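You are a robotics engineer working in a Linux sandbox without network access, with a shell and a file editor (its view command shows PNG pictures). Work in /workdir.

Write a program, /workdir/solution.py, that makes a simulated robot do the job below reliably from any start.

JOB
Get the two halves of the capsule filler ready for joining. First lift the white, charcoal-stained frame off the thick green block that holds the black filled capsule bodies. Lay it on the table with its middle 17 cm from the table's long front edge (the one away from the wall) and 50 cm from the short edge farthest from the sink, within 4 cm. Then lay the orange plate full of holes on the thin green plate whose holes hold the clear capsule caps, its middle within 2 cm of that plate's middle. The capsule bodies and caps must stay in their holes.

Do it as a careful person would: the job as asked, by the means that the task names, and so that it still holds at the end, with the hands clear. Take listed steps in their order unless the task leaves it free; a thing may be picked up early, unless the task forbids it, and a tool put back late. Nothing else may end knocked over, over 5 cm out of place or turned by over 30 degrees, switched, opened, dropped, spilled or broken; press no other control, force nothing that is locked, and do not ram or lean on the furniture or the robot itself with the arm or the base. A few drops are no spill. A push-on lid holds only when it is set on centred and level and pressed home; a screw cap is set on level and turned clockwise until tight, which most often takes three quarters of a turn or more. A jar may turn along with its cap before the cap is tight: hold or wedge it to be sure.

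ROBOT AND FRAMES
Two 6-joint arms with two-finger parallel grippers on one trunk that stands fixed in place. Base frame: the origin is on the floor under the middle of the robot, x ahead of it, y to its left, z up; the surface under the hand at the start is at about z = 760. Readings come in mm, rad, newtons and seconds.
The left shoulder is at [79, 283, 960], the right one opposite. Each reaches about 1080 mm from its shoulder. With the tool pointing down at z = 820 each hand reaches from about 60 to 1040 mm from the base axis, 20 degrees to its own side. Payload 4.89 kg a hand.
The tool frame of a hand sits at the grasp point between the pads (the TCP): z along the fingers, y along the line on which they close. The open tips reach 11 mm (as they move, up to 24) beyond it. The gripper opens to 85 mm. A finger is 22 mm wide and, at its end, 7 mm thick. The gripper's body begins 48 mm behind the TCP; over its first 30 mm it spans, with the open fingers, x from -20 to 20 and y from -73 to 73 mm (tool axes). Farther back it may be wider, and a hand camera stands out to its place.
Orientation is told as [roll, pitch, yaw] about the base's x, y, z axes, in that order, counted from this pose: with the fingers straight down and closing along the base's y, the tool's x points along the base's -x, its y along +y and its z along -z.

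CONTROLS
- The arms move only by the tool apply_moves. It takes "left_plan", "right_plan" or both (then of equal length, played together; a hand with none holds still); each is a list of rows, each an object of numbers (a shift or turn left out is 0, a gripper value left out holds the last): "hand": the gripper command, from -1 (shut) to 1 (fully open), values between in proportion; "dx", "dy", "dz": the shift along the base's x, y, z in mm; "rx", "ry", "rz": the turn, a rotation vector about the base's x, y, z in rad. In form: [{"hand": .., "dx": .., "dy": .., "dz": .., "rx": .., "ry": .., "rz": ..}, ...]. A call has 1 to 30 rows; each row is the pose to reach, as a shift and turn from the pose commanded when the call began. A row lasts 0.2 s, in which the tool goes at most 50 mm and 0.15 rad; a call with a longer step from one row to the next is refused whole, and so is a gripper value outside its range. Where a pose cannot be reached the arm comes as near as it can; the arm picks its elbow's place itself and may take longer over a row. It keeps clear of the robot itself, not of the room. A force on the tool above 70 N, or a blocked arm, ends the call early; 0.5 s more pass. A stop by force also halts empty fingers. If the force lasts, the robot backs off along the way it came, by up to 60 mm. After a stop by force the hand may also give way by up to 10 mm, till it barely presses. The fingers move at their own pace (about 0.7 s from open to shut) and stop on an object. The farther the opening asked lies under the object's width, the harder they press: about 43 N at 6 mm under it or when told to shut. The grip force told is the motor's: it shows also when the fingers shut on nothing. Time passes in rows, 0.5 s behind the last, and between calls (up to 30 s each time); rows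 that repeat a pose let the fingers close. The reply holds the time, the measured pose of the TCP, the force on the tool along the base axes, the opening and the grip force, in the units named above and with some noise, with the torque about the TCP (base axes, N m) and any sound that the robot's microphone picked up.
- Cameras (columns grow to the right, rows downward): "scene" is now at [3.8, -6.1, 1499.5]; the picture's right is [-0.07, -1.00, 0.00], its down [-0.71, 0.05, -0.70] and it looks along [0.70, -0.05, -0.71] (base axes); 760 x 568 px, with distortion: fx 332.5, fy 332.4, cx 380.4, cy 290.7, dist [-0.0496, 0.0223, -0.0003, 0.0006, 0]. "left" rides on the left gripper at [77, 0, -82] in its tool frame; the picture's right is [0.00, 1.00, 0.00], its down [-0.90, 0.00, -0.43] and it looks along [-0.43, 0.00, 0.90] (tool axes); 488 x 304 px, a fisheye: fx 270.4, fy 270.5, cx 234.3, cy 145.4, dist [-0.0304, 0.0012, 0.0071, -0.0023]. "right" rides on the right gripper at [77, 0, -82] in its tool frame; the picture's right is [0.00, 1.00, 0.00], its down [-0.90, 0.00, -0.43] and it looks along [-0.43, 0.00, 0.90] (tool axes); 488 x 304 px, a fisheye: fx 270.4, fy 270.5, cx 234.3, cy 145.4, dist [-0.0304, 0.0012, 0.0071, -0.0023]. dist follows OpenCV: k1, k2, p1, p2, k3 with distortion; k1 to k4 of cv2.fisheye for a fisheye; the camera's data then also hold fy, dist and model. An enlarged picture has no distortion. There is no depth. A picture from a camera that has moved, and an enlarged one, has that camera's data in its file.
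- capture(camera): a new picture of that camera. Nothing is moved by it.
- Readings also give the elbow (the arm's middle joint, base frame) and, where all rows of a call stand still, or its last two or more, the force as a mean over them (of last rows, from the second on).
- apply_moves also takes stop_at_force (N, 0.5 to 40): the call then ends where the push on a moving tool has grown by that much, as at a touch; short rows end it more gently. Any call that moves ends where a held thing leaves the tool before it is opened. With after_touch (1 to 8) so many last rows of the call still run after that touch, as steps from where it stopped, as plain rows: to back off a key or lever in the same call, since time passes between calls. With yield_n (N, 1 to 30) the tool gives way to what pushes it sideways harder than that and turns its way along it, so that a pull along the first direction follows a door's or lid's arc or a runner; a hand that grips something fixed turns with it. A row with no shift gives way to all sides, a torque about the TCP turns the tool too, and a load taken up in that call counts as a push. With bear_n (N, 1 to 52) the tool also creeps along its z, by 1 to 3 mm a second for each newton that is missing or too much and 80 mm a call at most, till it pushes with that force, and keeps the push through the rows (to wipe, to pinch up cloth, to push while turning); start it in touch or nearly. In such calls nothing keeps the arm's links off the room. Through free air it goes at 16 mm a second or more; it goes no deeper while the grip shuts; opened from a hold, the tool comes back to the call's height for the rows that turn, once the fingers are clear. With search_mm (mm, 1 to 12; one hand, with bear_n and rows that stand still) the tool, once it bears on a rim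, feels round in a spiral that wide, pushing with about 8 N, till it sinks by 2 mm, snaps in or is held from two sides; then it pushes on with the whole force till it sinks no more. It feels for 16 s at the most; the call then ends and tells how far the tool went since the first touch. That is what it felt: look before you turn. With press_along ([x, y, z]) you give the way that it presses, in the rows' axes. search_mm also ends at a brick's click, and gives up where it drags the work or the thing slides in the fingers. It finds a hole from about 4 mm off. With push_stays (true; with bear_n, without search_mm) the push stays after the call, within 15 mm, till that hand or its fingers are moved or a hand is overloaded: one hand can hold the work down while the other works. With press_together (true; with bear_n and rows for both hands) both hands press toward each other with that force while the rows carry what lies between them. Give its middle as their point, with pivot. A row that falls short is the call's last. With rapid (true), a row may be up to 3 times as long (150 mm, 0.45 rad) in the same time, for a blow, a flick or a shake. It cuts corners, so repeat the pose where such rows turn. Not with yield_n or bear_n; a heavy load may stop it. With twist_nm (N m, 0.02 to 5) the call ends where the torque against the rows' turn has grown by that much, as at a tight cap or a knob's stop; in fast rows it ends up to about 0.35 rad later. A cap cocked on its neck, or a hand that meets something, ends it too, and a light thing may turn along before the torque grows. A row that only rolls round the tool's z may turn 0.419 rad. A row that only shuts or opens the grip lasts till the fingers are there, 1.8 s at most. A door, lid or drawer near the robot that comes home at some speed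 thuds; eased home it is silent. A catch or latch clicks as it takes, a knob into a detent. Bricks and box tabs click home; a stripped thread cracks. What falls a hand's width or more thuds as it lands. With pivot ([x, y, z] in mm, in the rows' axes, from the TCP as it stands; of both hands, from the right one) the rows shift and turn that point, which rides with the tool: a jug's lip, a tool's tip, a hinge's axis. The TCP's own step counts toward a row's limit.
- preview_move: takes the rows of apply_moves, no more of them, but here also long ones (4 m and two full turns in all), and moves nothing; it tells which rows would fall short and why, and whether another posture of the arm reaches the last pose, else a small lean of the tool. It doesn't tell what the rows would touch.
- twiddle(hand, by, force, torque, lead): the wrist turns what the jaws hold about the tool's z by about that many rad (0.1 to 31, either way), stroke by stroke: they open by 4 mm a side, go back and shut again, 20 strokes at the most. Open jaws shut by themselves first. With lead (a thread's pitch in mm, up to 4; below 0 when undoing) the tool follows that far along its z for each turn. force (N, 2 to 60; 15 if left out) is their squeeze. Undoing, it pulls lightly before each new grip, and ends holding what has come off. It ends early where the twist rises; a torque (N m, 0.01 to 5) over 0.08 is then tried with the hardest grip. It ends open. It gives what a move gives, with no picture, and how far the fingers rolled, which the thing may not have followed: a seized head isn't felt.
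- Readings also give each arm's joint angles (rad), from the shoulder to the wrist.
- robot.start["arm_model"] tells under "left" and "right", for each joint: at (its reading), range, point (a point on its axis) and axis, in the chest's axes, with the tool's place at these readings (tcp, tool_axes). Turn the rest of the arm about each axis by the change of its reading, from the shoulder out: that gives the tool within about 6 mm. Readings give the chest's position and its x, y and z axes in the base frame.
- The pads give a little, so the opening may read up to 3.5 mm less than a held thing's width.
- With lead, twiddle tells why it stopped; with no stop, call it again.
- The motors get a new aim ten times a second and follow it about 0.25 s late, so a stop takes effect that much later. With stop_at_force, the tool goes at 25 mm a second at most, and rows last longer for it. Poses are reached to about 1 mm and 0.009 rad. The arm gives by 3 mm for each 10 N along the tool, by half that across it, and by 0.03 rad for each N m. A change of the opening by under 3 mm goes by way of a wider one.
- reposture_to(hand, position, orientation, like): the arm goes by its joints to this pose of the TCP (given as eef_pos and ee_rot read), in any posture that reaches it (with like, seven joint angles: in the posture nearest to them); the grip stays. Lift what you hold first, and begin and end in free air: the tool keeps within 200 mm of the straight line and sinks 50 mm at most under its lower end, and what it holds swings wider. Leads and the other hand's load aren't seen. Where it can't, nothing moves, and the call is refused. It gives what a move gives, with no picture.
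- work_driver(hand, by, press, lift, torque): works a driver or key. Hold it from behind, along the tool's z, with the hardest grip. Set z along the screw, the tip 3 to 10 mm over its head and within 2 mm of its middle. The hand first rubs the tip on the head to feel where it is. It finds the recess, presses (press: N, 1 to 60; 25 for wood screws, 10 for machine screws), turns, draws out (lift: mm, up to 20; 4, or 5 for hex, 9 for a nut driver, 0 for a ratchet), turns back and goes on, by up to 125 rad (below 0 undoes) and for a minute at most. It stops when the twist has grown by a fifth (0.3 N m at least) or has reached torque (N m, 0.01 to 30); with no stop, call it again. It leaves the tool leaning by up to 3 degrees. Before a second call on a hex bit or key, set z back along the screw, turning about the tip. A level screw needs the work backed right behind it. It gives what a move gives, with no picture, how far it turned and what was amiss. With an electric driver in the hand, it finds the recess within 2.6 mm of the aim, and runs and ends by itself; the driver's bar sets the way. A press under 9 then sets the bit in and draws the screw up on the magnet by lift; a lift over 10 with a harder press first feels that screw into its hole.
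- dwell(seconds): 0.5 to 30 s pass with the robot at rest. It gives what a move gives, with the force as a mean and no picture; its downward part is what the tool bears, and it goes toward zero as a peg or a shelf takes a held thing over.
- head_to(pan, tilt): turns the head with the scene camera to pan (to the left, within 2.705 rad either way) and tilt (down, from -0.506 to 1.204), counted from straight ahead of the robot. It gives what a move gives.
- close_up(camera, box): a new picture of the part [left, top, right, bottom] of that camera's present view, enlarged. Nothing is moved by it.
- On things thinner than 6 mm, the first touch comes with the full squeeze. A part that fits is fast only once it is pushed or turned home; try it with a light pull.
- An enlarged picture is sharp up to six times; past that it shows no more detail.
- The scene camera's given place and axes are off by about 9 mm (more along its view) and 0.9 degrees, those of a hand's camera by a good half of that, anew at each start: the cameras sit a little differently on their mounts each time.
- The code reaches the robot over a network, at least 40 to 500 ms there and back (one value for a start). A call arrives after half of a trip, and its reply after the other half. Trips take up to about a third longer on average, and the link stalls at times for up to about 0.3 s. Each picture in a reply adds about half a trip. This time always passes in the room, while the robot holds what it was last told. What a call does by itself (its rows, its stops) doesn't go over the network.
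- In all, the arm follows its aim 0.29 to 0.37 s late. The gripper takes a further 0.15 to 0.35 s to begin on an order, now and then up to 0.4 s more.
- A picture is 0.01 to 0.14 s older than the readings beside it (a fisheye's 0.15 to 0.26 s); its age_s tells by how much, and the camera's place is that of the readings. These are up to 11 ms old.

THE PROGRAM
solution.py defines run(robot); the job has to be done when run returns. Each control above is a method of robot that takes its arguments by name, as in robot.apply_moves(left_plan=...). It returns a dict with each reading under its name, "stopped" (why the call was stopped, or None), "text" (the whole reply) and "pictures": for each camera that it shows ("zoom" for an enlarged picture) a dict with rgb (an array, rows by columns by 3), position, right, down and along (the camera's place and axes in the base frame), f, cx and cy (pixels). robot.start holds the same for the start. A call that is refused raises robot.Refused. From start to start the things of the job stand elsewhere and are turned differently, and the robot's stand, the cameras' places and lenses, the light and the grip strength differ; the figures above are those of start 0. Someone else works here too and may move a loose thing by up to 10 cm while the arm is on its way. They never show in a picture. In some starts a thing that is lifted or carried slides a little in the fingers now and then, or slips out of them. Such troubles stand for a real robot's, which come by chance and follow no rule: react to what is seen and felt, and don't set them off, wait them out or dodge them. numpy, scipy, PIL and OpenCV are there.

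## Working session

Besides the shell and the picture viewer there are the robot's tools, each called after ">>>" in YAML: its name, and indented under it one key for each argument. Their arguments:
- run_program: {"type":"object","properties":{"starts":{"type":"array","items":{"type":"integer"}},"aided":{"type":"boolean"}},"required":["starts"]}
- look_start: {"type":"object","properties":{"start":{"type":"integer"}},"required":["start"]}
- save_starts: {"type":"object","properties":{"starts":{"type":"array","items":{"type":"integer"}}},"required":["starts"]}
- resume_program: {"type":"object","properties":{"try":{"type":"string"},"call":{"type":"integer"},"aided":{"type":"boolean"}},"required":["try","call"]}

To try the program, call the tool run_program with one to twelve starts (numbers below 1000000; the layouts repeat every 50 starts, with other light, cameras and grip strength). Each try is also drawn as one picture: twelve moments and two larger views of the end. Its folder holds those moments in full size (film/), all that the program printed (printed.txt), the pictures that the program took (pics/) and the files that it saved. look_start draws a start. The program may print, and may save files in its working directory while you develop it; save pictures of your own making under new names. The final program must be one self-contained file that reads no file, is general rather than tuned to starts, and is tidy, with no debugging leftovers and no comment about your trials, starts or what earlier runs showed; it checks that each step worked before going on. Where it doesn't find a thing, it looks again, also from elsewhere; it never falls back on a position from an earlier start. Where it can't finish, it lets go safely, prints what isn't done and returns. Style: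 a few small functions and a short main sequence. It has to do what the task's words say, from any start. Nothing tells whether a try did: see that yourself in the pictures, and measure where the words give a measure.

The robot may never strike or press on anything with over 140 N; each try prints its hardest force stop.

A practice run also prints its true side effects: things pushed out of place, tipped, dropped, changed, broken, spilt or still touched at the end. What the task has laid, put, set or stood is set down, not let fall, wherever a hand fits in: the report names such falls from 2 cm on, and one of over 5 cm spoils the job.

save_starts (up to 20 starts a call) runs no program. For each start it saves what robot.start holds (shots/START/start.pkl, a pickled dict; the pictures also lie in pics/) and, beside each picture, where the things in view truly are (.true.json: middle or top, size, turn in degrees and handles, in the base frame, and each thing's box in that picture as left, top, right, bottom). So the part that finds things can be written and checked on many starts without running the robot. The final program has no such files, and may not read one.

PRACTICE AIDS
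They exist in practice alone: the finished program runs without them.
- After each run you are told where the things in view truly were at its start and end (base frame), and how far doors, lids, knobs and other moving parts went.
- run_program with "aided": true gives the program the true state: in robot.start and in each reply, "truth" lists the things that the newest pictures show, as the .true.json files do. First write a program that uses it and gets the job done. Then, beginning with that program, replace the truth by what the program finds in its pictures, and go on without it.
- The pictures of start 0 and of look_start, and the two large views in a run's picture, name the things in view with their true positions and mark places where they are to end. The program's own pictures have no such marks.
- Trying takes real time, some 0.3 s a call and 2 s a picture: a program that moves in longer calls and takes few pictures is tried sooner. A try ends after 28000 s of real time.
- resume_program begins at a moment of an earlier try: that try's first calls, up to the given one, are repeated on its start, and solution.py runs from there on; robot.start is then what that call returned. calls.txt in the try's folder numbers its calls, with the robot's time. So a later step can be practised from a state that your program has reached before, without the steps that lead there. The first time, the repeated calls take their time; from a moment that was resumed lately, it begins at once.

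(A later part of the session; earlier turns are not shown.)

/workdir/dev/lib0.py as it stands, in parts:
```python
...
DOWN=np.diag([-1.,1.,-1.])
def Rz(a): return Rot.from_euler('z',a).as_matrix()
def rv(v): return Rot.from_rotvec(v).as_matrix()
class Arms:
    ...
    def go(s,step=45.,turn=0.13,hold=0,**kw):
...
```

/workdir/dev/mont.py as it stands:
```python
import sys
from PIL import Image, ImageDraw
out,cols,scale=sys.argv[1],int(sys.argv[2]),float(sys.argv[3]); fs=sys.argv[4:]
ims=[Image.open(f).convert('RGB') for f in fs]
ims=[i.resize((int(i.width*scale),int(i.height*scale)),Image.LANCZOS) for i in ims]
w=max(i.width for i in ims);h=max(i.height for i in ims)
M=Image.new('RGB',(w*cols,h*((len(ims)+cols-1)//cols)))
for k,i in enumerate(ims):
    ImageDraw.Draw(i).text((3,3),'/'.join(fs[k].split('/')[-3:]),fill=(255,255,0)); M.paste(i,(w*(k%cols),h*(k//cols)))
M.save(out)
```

View /workdir/dev/a.png

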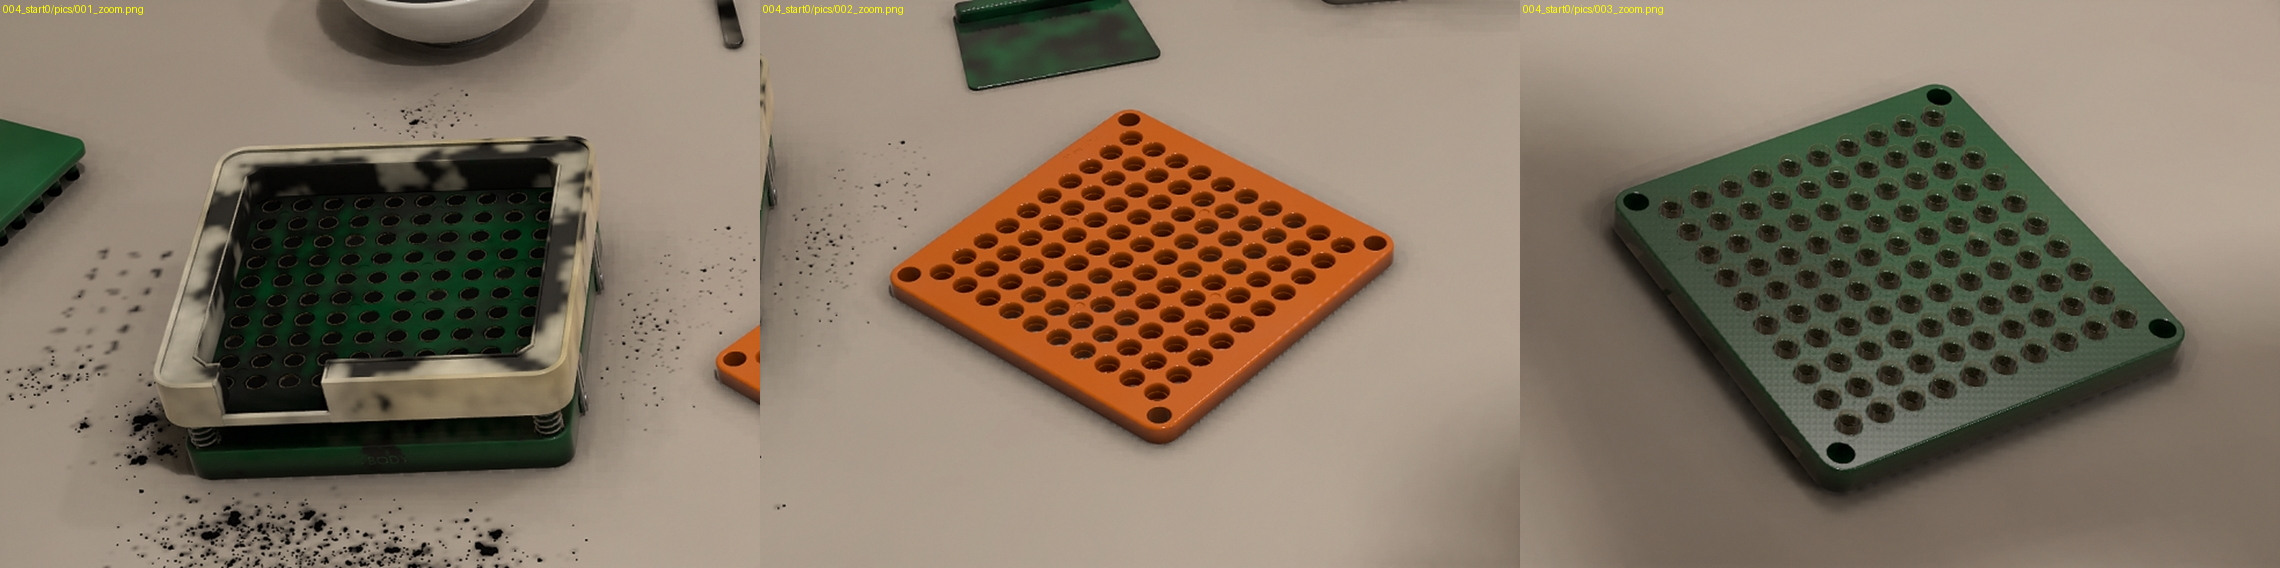

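View /workdir/dev/b.png

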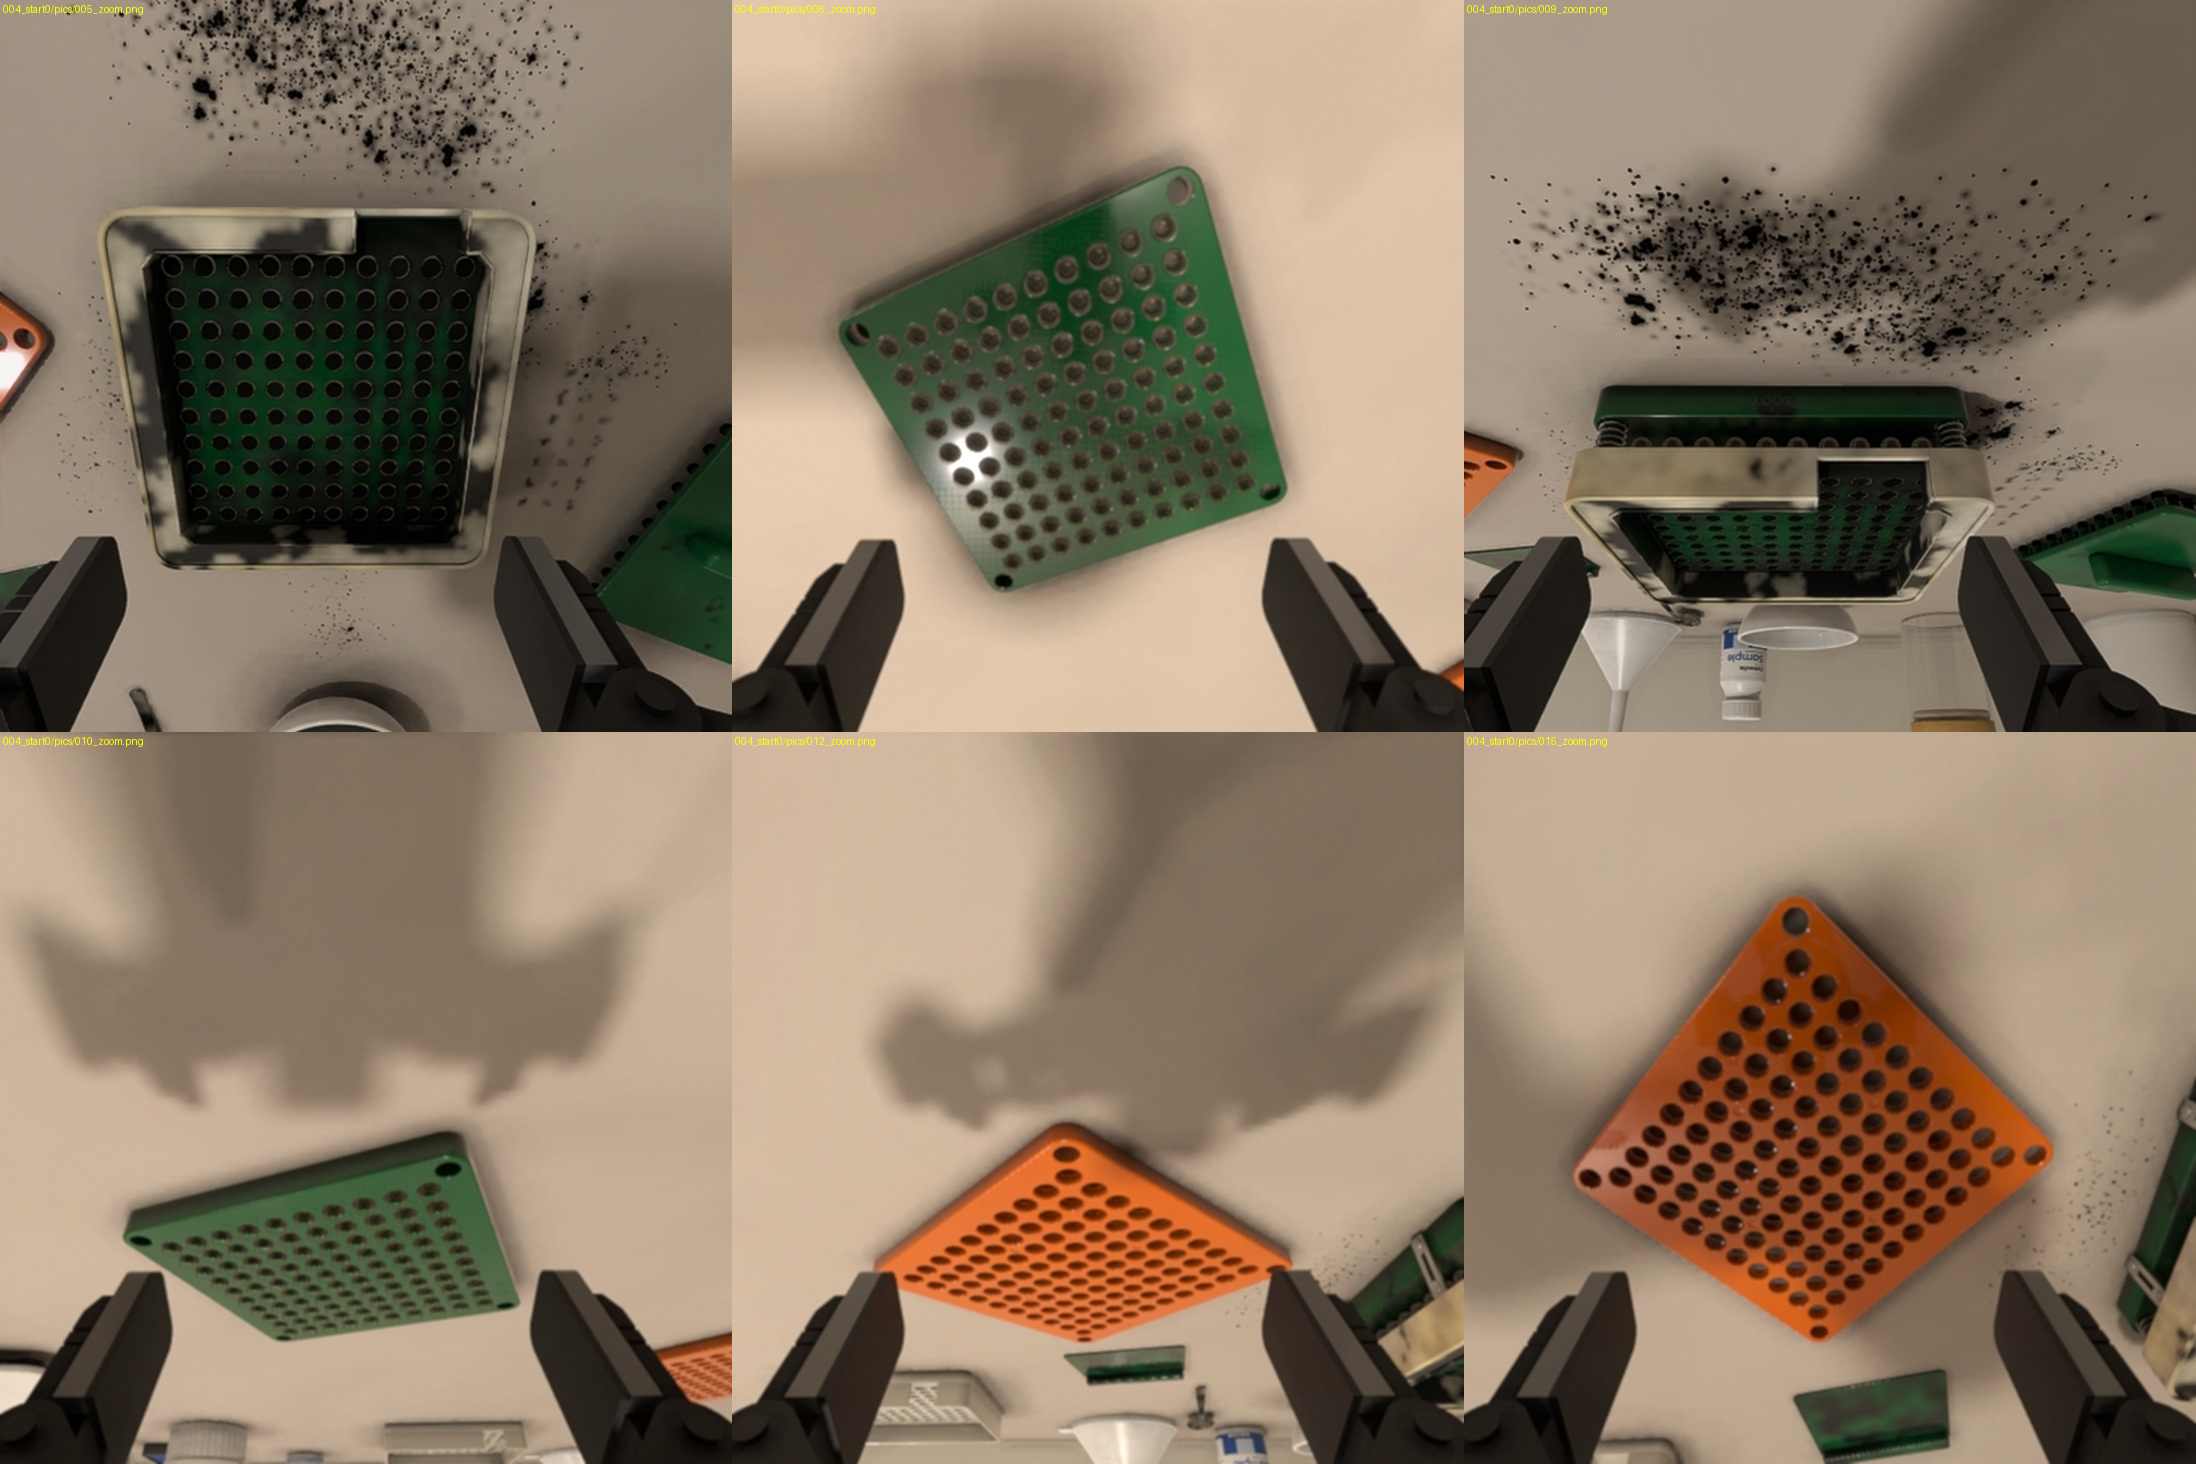

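```bash
cd /workdir; cat dev/lib0.py > solution.py; cat >> solution.py <<'E'
def tip(w): return 11+np.sqrt(57.5**2-(w/2-5.5)**2)-44
def show(tag,r):
    print(tag,r['t'],r['stopped'],*[f"\n   {h} {r[h+'_eef_pos']} {r[h+'_ee_rot']} F{r[h+'_force']} T{r[h+'_wrist_torque']} w{r[h+'_gripper_width']} {r[h+'_finger_force']}" for h in('left','right')])
    for l in r['text'].split('\n'):
        if not l.startswith(('left_','right_','t:','chest','head','left joints','right joints')): print('   >',l)
def zoom(robot,P,half=45):
    c=robot.start['pictures']['scene']; d=np.array(P)-c['position']
    u=c['cx']+c['f']*(d@c['right'])/(d@c['along']); v=c['cy']+c['f']*(d@c['down'])/(d@c['along'])
    return robot.close_up(camera='scene',box=[int(u-half),int(v-half*.75),int(u+half),int(v+half*.75)])
def side(h,C,psi,al,gap,w=30):
    s=1 if h=='left' else -1
    R=Rz(psi)@rv([-s*al,0,0])@DOWN
    P=np.array(C)+Rz(psi)@[0,s*(76.3+gap),0]
    return P-R@[0,s*w/2,tip(w)],R,w
def tr(r):
    for t in r.get('truth',[]):
        if t['name'] in('powder guard frame','middle plate','capping plate','body plate'): print('    ',t)
def run(robot):
    A=Arms(robot)
    T={t['name']:t for t in robot.start['truth']}
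    F=np.array(T['powder guard frame']['centre']);O=np.array(T['middle plate']['centre']);G=np.array(T['capping plate']['centre'])
    g=np.array([F[0],F[1]+72,801+tip(16)])
    show('above',A.go(left=(g+[0,0,40],DOWN,44)))
    show('down',A.go(left=(g,DOWN),stop_at_force=5))
    show('shut',A.go(left=(None,None,0),hold=2))
    tr(zoom(robot,F)); robot.capture(camera='left')
    show('lift',A.go(left=(g+[0,0,20],DOWN),step=5,hold=3))
    tr(zoom(robot,F)); robot.capture(camera='left')
    show('carry',A.go(left=(g+[-260,0,20],DOWN),step=25,hold=3))
    tr(zoom(robot,F));tr(zoom(robot,F-[260,0,0]))
    show('set',A.go(left=(g+[-260,0,-36],DOWN),stop_at_force=4))
    tr(zoom(robot,F-[260,0,30]))
    show('open',A.go(left=(None,None,44),hold=2))
    show('up',A.go(left=(g+[-260,0,100],DOWN)))
    tr(zoom(robot,F-[260,0,30]))
    psi=np.radians((T['middle plate']['yaw']+45)%90-45); psi2=np.radians((T['capping plate']['yaw']+30)%90-30)
    al=np.radians(25); O[2]=765.5
    both=lambda C,psi,gap,a=al:dict(left=side('left',C,psi,a,gap),right=side('right',C,psi,al,gap))
    show('above',A.go(**both(O+[0,0,70],psi,10)))
    show('near',A.go(**both(O+[0,0,12],psi,10)))
    show('down',A.go(**both(O,psi,10),stop_at_force=5))
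    tr(zoom(robot,O)); robot.capture(camera='left')
    for gap in(2,0,-1.5,-3,-4.5):
        show(f'gap{gap}',A.go(**both(O,psi,gap),step=3,hold=3))
    tr(zoom(robot,O)); robot.capture(camera='left')
    show('lift',A.go(**both(O+[0,0,22],psi,gap),step=5,hold=3))
    tr(zoom(robot,O)); robot.capture(camera='left')
    G[2]=O[2]
    for f in np.linspace(0,1,9)[1:]:
        show('carry',A.go(**both(O+(G-O)*f+[0,0,22],psi+(psi2-psi)*f,gap,al+f*0.3),step=10,hold=3))
    tr(zoom(robot,G)); robot.capture(camera='left');robot.capture(camera='right')
    show('set',A.go(**both(G+[0,0,10],psi2,gap,al+.3),step=2,stop_at_force=4))
    tr(zoom(robot,G))
    z=A.cmd['right'][0][2]-side('right',G,psi2,al,gap)[0][2]
    show('part',A.go(**both(G+[0,0,z],psi2,12,al+.3),step=4))
    show('up',A.go(**both(G+[0,0,100],psi2,32,al+.3)))
    r=zoom(robot,G);tr(r);print(r['truth'])
E
```

```text
(no output)
```

>>> run_program:
  starts: [4]
  aided: true

```text
start 4: the program ran to its end; ended at 61 s after 47 calls; force stops 0; side effects: none; picture: runs/005_start4/film.png
truly, at the start (base frame, mm): powder guard frame middle [860.0, 300.0, 802.0], turned -90.0 degrees; work table top [880.0, 0.0, 760.0], turned -90.0 degrees; middle plate middle [659.0, 72.0, 764.0], turned 67.0 degrees; capping plate face top [733.0, -219.0, 772.0], turned 48.0 degrees; capping plate middle [733.0, -219.0, 766.0], turned 48.0 degrees; sprung hole plate middle [860.0, 300.0, 793.0], slid to -0.0 (shut 0.0, open 14.0); body plate middle [860.0, 300.0, 784.0], turned -90.0 degrees; kitchen scale middle [890.0, -520.0, 769.0], turned -94.0 degrees; kitchen scale tare button middle [800.0, -569.0, 779.0], slid to -0.0 (shut 0.0, open 2.0); pin tamper middle [965.0, 545.0, 779.0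], turned -114.0 degrees; dusting brush middle [850.0, 715.0, 765.0], turned -10.0 degrees
truly, at the end (base frame, mm): powder guard frame middle [598.0, 301.0, 770.0], turned -90.0 degrees; middle plate middle [733.0, -219.0, 776.0], turned 138.0 degrees; capping plate face top [733.0, -219.0, 772.0], turned 48.0 degrees; capsule cap middle [685.0, -185.0, 770.0], turned -160.0 degrees; capsule cap middle [668.0, -204.0, 770.0], turned 147.0 degrees; capsule cap middle [686.0, -203.0, 770.0], turned -91.0 degrees; capsule cap middle [712.0, -174.0, 770.0], turned -59.0 degrees; capsule cap middle [659.0, -214.0, 770.0], turned -49.0 degrees; capsule cap middle [678.0, -213.0, 770.0], turned -1.0 degrees; capsule cap middle [721.0, -165.0, 770.0], turned -11.0 degrees; capsule cap middle [651.0, -224.0, 770.0], turned -19.0 degrees; capsule cap middle [696.0, -212.0, 770.0], turned 26.0 degrees; capsule cap middle [687.0, -222.0, 770.0], turned -136.0 degrees; capsule cap middle [670.0, -241.0, 770.0], turned -94.0 degrees; capsule cap middle [709.0, -276.0, 770.0], turned 89.0 degrees; capsule cap middle [716.0, -248.0, 770.0], turned -86.0 degrees
truly, parts that move: sprung hole plate slides from 0 (shut) to 14 (open) mm: -0 at the start, -0 to -0 on the way, -0 at the end; kitchen scale tare button slides from 0 (shut) to 2 (open) mm: -0 at the start, -0 to -0 on the way, -0 at the end; pill box's Monday lid turns from 0 (shut) to 125 (open) degrees: -0 at the start, -0 to -0 on the way, -0 at the end; pill box's Tuesday lid turns from 0 (shut) to 125 (open) degrees: -0 at the start, -0 to -0 on the way, -0 at the end; pill box's Wednesday lid turns from 0 (shut) to 125 (open) degrees: -0 at the start, -0 to -0 on the way, -0 at the end; pill box's Thursday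 lid turns from 0 (shut) to 125 (open) degrees: -0 at the start, -0 to -0 on the way, -0 at the end; pill box's Friday lid turns from 0 (shut) to 125 (open) degrees: -0 at the start, -0 to -0 on the way, -0 at the end
1] T[0.0, 0.01, -0.04] w30.0 0.0
     {'name': 'powder guard frame', 'centre': [598.0, 301.0, 770.0], 'size': [160.0, 160.0, 20.0], 'yaw': -90.0, 'tilt': 0, 'foot_top_z': [760.0, 780.0]}
     {'name': 'middle plate', 'centre': [733.0, -219.0, 776.0], 'size': [153.0, 153.0, 9.0], 'yaw': 138.0, 'tilt': 0, 'foot_top_z': [772.0, 781.0]}
[{'name': 'powder guard frame', 'centre': [598.0, 301.0, 770.0], 'size': [160.0, 160.0, 20.0], 'yaw': -90.0, 'tilt': 0, 'foot_top_z': [760.0, 780.0]}, {'name': 'work table', 'top': [880.0, 0.0, 760.0], 'size': [1560.0, 860.0], 'yaw': -90.0}, {'name': 'middle plate', 'centre': [733.0, -219.0, 776.0], 'size': [153.0, 153.0, 9.0], 'yaw': 138.0, 'tilt': 0, 'foot_top_z': [772.0, 781.0]}, {'name': 'capping plate face', 'top': [733.0, -219.0, 772.0], 'size': [152.0, 152.0], 'yaw': 48.0}, {'name': 'capsule cap', 'centre': [685.0, -185.0, 770.0], 'size': [9.0, 9.0, 12.0], 'yaw': -160.0, 'tilt': 2, 'foot_top_z': [764.0, 776.0]}, {'name': 'capsule cap', 'centre': [668.0, -204.0, 770.0], 'size': [9.0, 9.0, 12.0], 'yaw': 147.0, 'tilt': 2, 'foot_top_z': [764.0, 776.0]}, {'name': 'capsule cap', 'centre': [686.0, -203.0, 770.0], 'size': [9.0, 9.0, 12.0], 'yaw': -91.0, 'tilt': 2, 'foot_top_z': [764.0, 776.0]}, {'name': 'capsule cap', 'centre': [712.0, -174.0, 770.0], 'size': [9.0, 9.0, 12.0], 'yaw': -59.0, 'tilt': 2, 'foot_top_z': [764.0, 776.0]}, {'name': 'capsule cap', 'centre': [659.0, -214.0, 770.0], 'size': [9.0, 9.0, 12.0], 'yaw': -49.0, 'tilt': 3, 'foot_top_z': [764.0, 776.0]}, {'name': 'capsule cap', 'centre': [678.0, -213.0, 770.0], 'size':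 [9.0, 9.0, 12.0], 'yaw': -1.0, 'tilt': 2, 'foot_top_z': [764.0, 776.0]}, {'name': 'capsule cap', 'centre': [721.0, -165.0, 770.0], 'size': [9.0, 9.0, 12.0], 'yaw': -11.0, 'tilt': 2, 'foot_top_z': [764.0, 776.0]}, {'name': 'capsule cap', 'centre': [651.0, -224.0, 770.0], 'size': [9.0, 9.0, 12.0], 'yaw': -19.0, 'tilt': 2, 'foot_top_z': [764.0, 776.0]}, {'name': 'capsule cap', 'centre': [696.0, -212.0, 770.0], 'size': [9.0, 9.0, 12.0], 'yaw': 26.0, 'tilt': 2, 'foot_top_z': [764.0, 776.0]}, {'name': 'capsule cap', 'centre': [687.0, -222.0, 770.0], 'size': [9.0, 9.0, 12.0], 'yaw': -136.0, 'tilt': 2, 'foot_top_z': [764.0, 776.0]}, {'name': 'capsule cap', 'centre': [670.0, -241.0, 770.0], 'size': [9.0, 9.0, 12.0], 'yaw': -94.0, 'tilt': 2, 'foot_top_z': [764.0, 776.0]}, {'name': 'capsule cap', 'centre': [709.0, -276.0, 770.0], 'size': [9.0, 9.0, 12.0], 'yaw': 89.0, 'tilt': 2, 'foot_top_z': [764.0, 776.0]}]
```

```bash
cd /workdir; cut -c1-170 runs/005_start4/printed.txt | grep -v "body plate" | awk 'NR<45 && /^   right/ {next} NR>45 && /powder guard/ {next} {print}' | sed "s/'size'.*'yaw'/yaw/"; ls runs/005_start4/pics | grep png | tr '\n' ' '; python3 dev/mont.py dev/a.png 4 0.7 runs/005_start4/pics/*zoom*.png
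```

```text
above 3.0 None 
   left [861.4, 374.2, 865.3] [0.0, -0.002, 0.0] F[-0.2, 0.6, 0.6] T[-0.01, 0.02, 0.04] w43.9 0.0 
down 6.5 None 
   left [860.6, 373.0, 826.3] [0.0, -0.002, 0.0] F[-0.3, 0.4, -1.1] T[-0.02, -0.02, -0.01] w43.9 0.0 
shut 8.6 None 
   left [860.9, 373.0, 826.3] [0.0, -0.002, 0.0] F[-0.4, 0.2, -0.5] T[-0.03, 0.01, 0.0] w15.4 38.6 
     {'name': 'powder guard frame', 'centre': [860.0, 301.0, 802.0], yaw: -90.0, 'tilt': 0, 'foot_top_z': [791.0, 812.0]}
     {'name': 'middle plate', 'centre': [659.0, 72.0, 764.0], yaw: 67.0, 'tilt': 0, 'foot_top_z': [760.0, 769.0]}
lift 11.0 None 
   left [859.1, 371.4, 844.2] [0.002, -0.002, 0.0] F[-0.5, 0.1, -0.2] T[0.08, 0.02, -0.01] w15.4 38.8 
     {'name': 'powder guard frame', 'centre': [858.0, 299.0, 820.0], yaw: -90.0, 'tilt': 0, 'foot_top_z': [809.0, 830.0]}
     {'name': 'middle plate', 'centre': [659.0, 72.0, 764.0], yaw: 67.0, 'tilt': 0, 'foot_top_z': [760.0, 769.0]}
carry 14.8 None 
   left [597.7, 371.2, 843.6] [0.003, 0.002, 0.0] F[-0.3, -0.6, -0.3] T[0.03, -0.01, 0.01] w15.4 39.3 
     {'name': 'powder guard frame', 'centre': [597.0, 299.0, 819.0], yaw: -90.0, 'tilt': 0, 'foot_top_z': [808.0, 830.0]}
     {'name': 'middle plate', 'centre': [659.0, 72.0, 764.0], yaw: 67.0, 'tilt': 0, 'foot_top_z': [760.0, 769.0]}
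     {'name': 'capping plate', 'centre': [733.0, -219.0, 766.0], yaw: 48.0, 'tilt': 0, 'foot_top_z': [760.0, 772.0]}
     {'name': 'powder guard frame', 'centre': [597.0, 299.0, 819.0], yaw: -90.0, 'tilt': 0, 'foot_top_z': [808.0, 830.0]}
     {'name': 'middle plate', 'centre': [659.0, 72.0, 764.0], yaw: 67.0, 'tilt': 0, 'foot_top_z': [760.0, 769.0]}
     {'name': 'capping plate', 'centre': [733.0, -219.0, 766.0], yaw: 48.0, 'tilt': 0, 'foot_top_z': [760.0, 772.0]}
STOP stopped in row 2 (left hand): the force on the tool changed by as much as was asked; the commanded pose now lies on the row's line, as far along as the tool got
set 18.2 stopped in row 2 (left hand): the force on the tool changed by as much as was asked; the commanded pose now lies on the row's line, as far along as the tool got 
   left [599.4, 373.7, 794.7] [0.0, -0.002, 0.0] F[0.6, -0.8, -0.4] T[0.03, -0.02, -0.04] w15.4 38.6 
   > stopped in row 2 (left hand): the force on the tool changed by as much as was asked; the commanded pose now lies on the row's line, as far along as the tool got
     {'name': 'powder guard frame', 'centre': [599.0, 301.0, 770.0], yaw: -90.0, 'tilt': 0, 'foot_top_z': [760.0, 781.0]}
     {'name': 'middle plate', 'centre': [659.0, 72.0, 764.0], yaw: 67.0, 'tilt': 0, 'foot_top_z': [760.0, 769.0]}
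     {'name': 'capping plate', 'centre': [733.0, -219.0, 766.0], yaw: 48.0, 'tilt': 0, 'foot_top_z': [760.0, 772.0]}
open 20.1 None 
   left [598.4, 373.7, 794.7] [0.0, -0.002, -0.002] F[-0.2, 0.2, -1.1] T[-0.01, 0.02, -0.02] w44.1 0.1 
up 21.4 None 
   left [601.5, 369.1, 927.1] [0.002, 0.004, 0.0] F[0.2, 0.6, 0.0] T[-0.01, -0.05, 0.0] w44.1 0.1 
     {'name': 'powder guard frame', 'centre': [598.0, 301.0, 770.0], yaw: -90.0, 'tilt': 0, 'foot_top_z': [760.0, 780.0]}
     {'name': 'middle plate', 'centre': [659.0, 72.0, 764.0], yaw: 67.0, 'tilt': 0, 'foot_top_z': [760.0, 769.0]}
     {'name': 'capping plate', 'centre': [733.0, -219.0, 766.0], yaw: 48.0, 'tilt': 0, 'foot_top_z': [760.0, 772.0]}
above 23.5 None 
   left [690.6, 145.0, 863.2] [-0.431, 0.007, -0.405] F[0.3, -0.1, 0.2] T[-0.02, -0.05, -0.01] w30.0 0.1 
   right [627.4, -4.4, 863.7] [0.436, 0.002, -0.399] F[0.8, 0.0, 0.0] T[0.01, -0.01, -0.01] w29.9 0.0
near 24.6 None 
   left [691.1, 146.2, 804.5] [-0.435, 0.004, -0.403] F[0.3, -0.5, 0.5] T[0.0, -0.01, 0.0] w30.0 0.0 
   right [627.3, -4.1, 805.0] [0.438, 0.002, -0.399] F[-0.6, -0.9, 0.0] T[0.02, 0.02, 0.0] w29.9 0.1
down 25.8 None 
   left [690.1, 145.8, 793.0] [-0.435, 0.004, -0.403] F[0.6, 0.1, 1.1] T[0.01, -0.02, -0.02] w30.0 0.0 
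   right [627.4, -4.3, 793.5] [0.438, 0.002, -0.399] F[0.5, -0.5, -0.5] T[0.0, -0.01, -0.01] w29.9 0.0
     {'name': 'middle plate', 'centre': [659.0, 72.0, 764.0], yaw: 67.0, 'tilt': 0, 'foot_top_z': [760.0, 769.0]}
gap2 28.0 None 
   left [689.2, 141.0, 793.0] [-0.442, 0.0, -0.403] F[0.2, 0.6, 0.3] T[0.0, 0.06, -0.03] w30.0 0.0 
   right [629.3, 3.6, 793.3] [0.438, 0.002, -0.399] F[0.4, 0.8, 0.7] T[-0.02, 0.02, 0.02] w29.9 0.1
gap0 29.6 None 
   left [688.2, 139.0, 794.0] [-0.442, 0.0, -0.403] F[0.2, -0.7, 0.9] T[-0.02, 0.01, 0.01] w30.0 0.1 
   right [629.9, 5.3, 792.3] [0.438, 0.002, -0.399] F[0.5, 0.3, 0.1] T[-0.02, -0.03, 0.02] w29.9 0.1
gap-1.5 31.1 None 
   left [687.8, 138.5, 794.0] [-0.442, 0.0, -0.403] F[0.2, 0.2, 1.3] T[0.01, 0.01, -0.01] w30.5 0.3 
   right [630.6, 6.2, 792.3] [0.438, 0.002, -0.399] F[-1.9, -0.6, -0.5] T[0.0, 0.04, 0.03] w29.9 0.5
gap-3 32.6 None 
   left [687.6, 138.2, 794.1] [-0.435, -0.002, -0.401] F[2.7, 3.6, -0.4] T[0.1, -0.06, 0.0] w30.6 2.0 
   right [631.1, 6.8, 792.3] [0.429, -0.001, -0.405] F[-2.1, -3.4, 1.1] T[-0.07, 0.06, 0.03] w30.5 1.7
gap-4.5 34.2 None 
   left [687.8, 137.6, 793.9] [-0.431, -0.002, -0.4] F[3.0, 7.3, 0.5] T[0.16, -0.06, 0.0] w31.1 3.2 
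   right [631.5, 7.1, 792.3] [0.426, -0.002, -0.403] F[-3.9, -6.4, -0.1] T[-0.16, 0.1, 0.03] w30.8 3.1
     {'name': 'middle plate', 'centre': [660.0, 72.0, 764.0], yaw: 67.0, 'tilt': 0, 'foot_top_z': [760.0, 769.0]}
lift 36.8 None 
   left [688.3, 137.0, 814.5] [-0.432, 0.0, -0.401] F[3.5, 7.3, -0.7] T[0.22, -0.1, 0.0] w31.1 4.0 
   right [631.2, 7.4, 814.1] [0.424, -0.002, -0.405] F[-3.7, -7.0, -0.5] T[-0.21, 0.1, 0.03] w30.9 3.4
     {'name': 'middle plate', 'centre': [660.0, 72.0, 786.0], yaw: 67.0, 'tilt': 0, 'foot_top_z': [781.0, 791.0]}
carry 39.4 None 
   left [687.0, 105.6, 815.3] [-0.47, -0.004, -0.248] F[1.7, 5.9, -0.2] T[0.2, -0.04, 0.0] w31.1 3.1 
   right [650.3, -32.6, 814.9] [0.426, 0.0, -0.253] F[-1.8, -6.8, -0.6] T[-0.21, 0.01, 0.02] w30.8 3.7
carry 41.7 None 
   left [685.6, 72.0, 814.9] [-0.503, -0.004, -0.091] F[2.0, 9.0, 0.6] T[0.22, -0.01, 0.01] w31.1 3.8 
   right [671.3, -70.8, 814.5] [0.426, 0.0, -0.094] F[-1.0, -9.2, -0.2] T[-0.24, -0.01, 0.06] w31.2 4.3
carry 44.1 None 
   left [683.2, 36.8, 815.8] [-0.541, -0.002, 0.063] F[-0.4, 9.2, -1.3] T[0.21, -0.02, 0.0] w31.1 4.5 
   right [690.7, -107.6, 815.2] [0.421, 0.0, 0.061] F[1.3, -8.9, 0.4] T[-0.24, 0.03, 0.02] w31.2 4.4
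carry 46.4 None 
   left [680.3, -0.5, 814.8] [-0.578, 0.003, 0.22] F[-2.4, 6.8, -1.5] T[0.19, 0.03, -0.01] w31.1 3.1 
   right [710.6, -143.1, 815.8] [0.428, -0.005, 0.218] F[1.8, -7.2, -1.0] T[-0.17, -0.04, 0.01] w31.1 3.0
carry 48.7 None 
   left [677.8, -39.2, 814.9] [-0.62, 0.002, 0.375] F[-2.6, 7.3, -0.3] T[0.18, 0.09, 0.02] w31.1 4.0 
   right [730.0, -176.4, 815.2] [0.428, -0.005, 0.372] F[2.4, -7.1, -0.2] T[-0.19, -0.08, 0.05] w31.1 3.7
carry 51.0 None 
   left [677.1, -79.5, 813.8] [-0.651, 0.003, 0.529] F[-4.5, 7.2, -1.4] T[0.24, 0.13, -0.02] w31.1 4.7 
   right [749.5, -208.0, 815.7] [0.426, -0.002, 0.52] F[3.9, -8.6, -1.5] T[-0.24, -0.09, 0.02] w31.1 5.0
carry 53.4 None 
   left [675.3, -121.2, 814.2] [-0.688, 0.002, 0.679] F[-4.6, 5.2, -1.1] T[0.17, 0.11, 0.04] w31.1 3.7 
   right [768.3, -237.7, 815.6] [0.426, -0.003, 0.681] F[4.6, -7.0, -1.0] T[-0.19, -0.1, 0.07] w31.1 4.2
carry 55.7 None 
   left [674.6, -165.5, 813.4] [-0.726, 0.002, 0.838] F[-7.1, 7.0, -1.3] T[0.22, 0.18, 0.04] w31.1 4.4 
   right [785.5, -266.3, 816.8] [0.422, -0.002, 0.836] F[6.3, -7.4, -0.6] T[-0.17, -0.18, 0.05] w31.1 4.8
     {'name': 'middle plate', 'centre': [733.0, -219.0, 786.0], yaw: 138.0, 'tilt': 2, 'foot_top_z': [778.0, 794.0]}
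     {'name': 'capping plate', 'centre': [733.0, -219.0, 766.0], yaw: 48.0, 'tilt': 0, 'foot_top_z': [760.0, 772.0]}
STOP stopped in row 7 (left hand): the force on the tool changed by as much as was asked; the commanded pose now lies on the row's line, as far along as the tool got
set 58.1 stopped in row 7 (left hand): the force on the tool changed by as much as was asked; the commanded pose now lies on the row's line, as far along as the tool got 
   left [674.5, -165.8, 806.2] [-0.724, 0.002, 0.838] F[-0.8, 1.7, -0.3] T[0.03, 0.03, -0.04] w30.5 1.6 
   right [785.9, -267.3, 808.2] [0.417, -0.004, 0.836] F[1.8, -1.7, -0.8] T[-0.02, -0.04, 0.0] w30.4 1.2
   > stopped in row 7 (left hand): the force on the tool changed by as much as was asked; the commanded pose now lies on the row's line, as far along as the tool got
     {'name': 'middle plate', 'centre': [733.0, -219.0, 779.0], yaw: 138.0, 'tilt': 1, 'foot_top_z': [772.0, 785.0]}
     {'name': 'capping plate', 'centre': [733.0, -219.0, 766.0], yaw: 48.0, 'tilt': 0, 'foot_top_z': [760.0, 772.0]}
part 59.8 None 
   left [664.1, -156.8, 808.9] [-0.74, 0.004, 0.838] F[0.3, -0.4, -0.6] T[0.01, -0.02, 0.01] w29.9 0.0 
   right [796.3, -275.6, 807.6] [0.438, 0.003, 0.836] F[-0.4, -0.2, 0.5] T[0.0, 0.01, 0.04] w30.0 0.0
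up 61.0 None 
   left [648.5, -144.5, 893.6] [-0.74, 0.004, 0.838] F[-0.5, -0.2, -0.4] T[-0.01, 0.01, -0.02] w29.9 0.1 
   right [809.5, -288.2, 892.6] [0.436, 0.004, 0.836] F[-1.1, 0.6, -0.1] T[0.0, 0.01, -0.04] w30.0 0.0
     {'name': 'middle plate', 'centre': [733.0, -219.0, 776.0], yaw: 138.0, 'tilt': 0, 'foot_top_z': [772.0, 781.0]}
000_left.png 000_right.png 000_scene.png 005_zoom.png 006_left.png 008_zoom.png 009_left.png 012_zoom.png 013_zoom.png 015_zoom.png 019_zoom.png 024_zoom.png 025_left.png 032_zoom.png 033_left.png 036_zoom.png 037_left.png 048_zoom.png 049_left.png 050_right.png 053_zoom.png 056_zoom.png 
```

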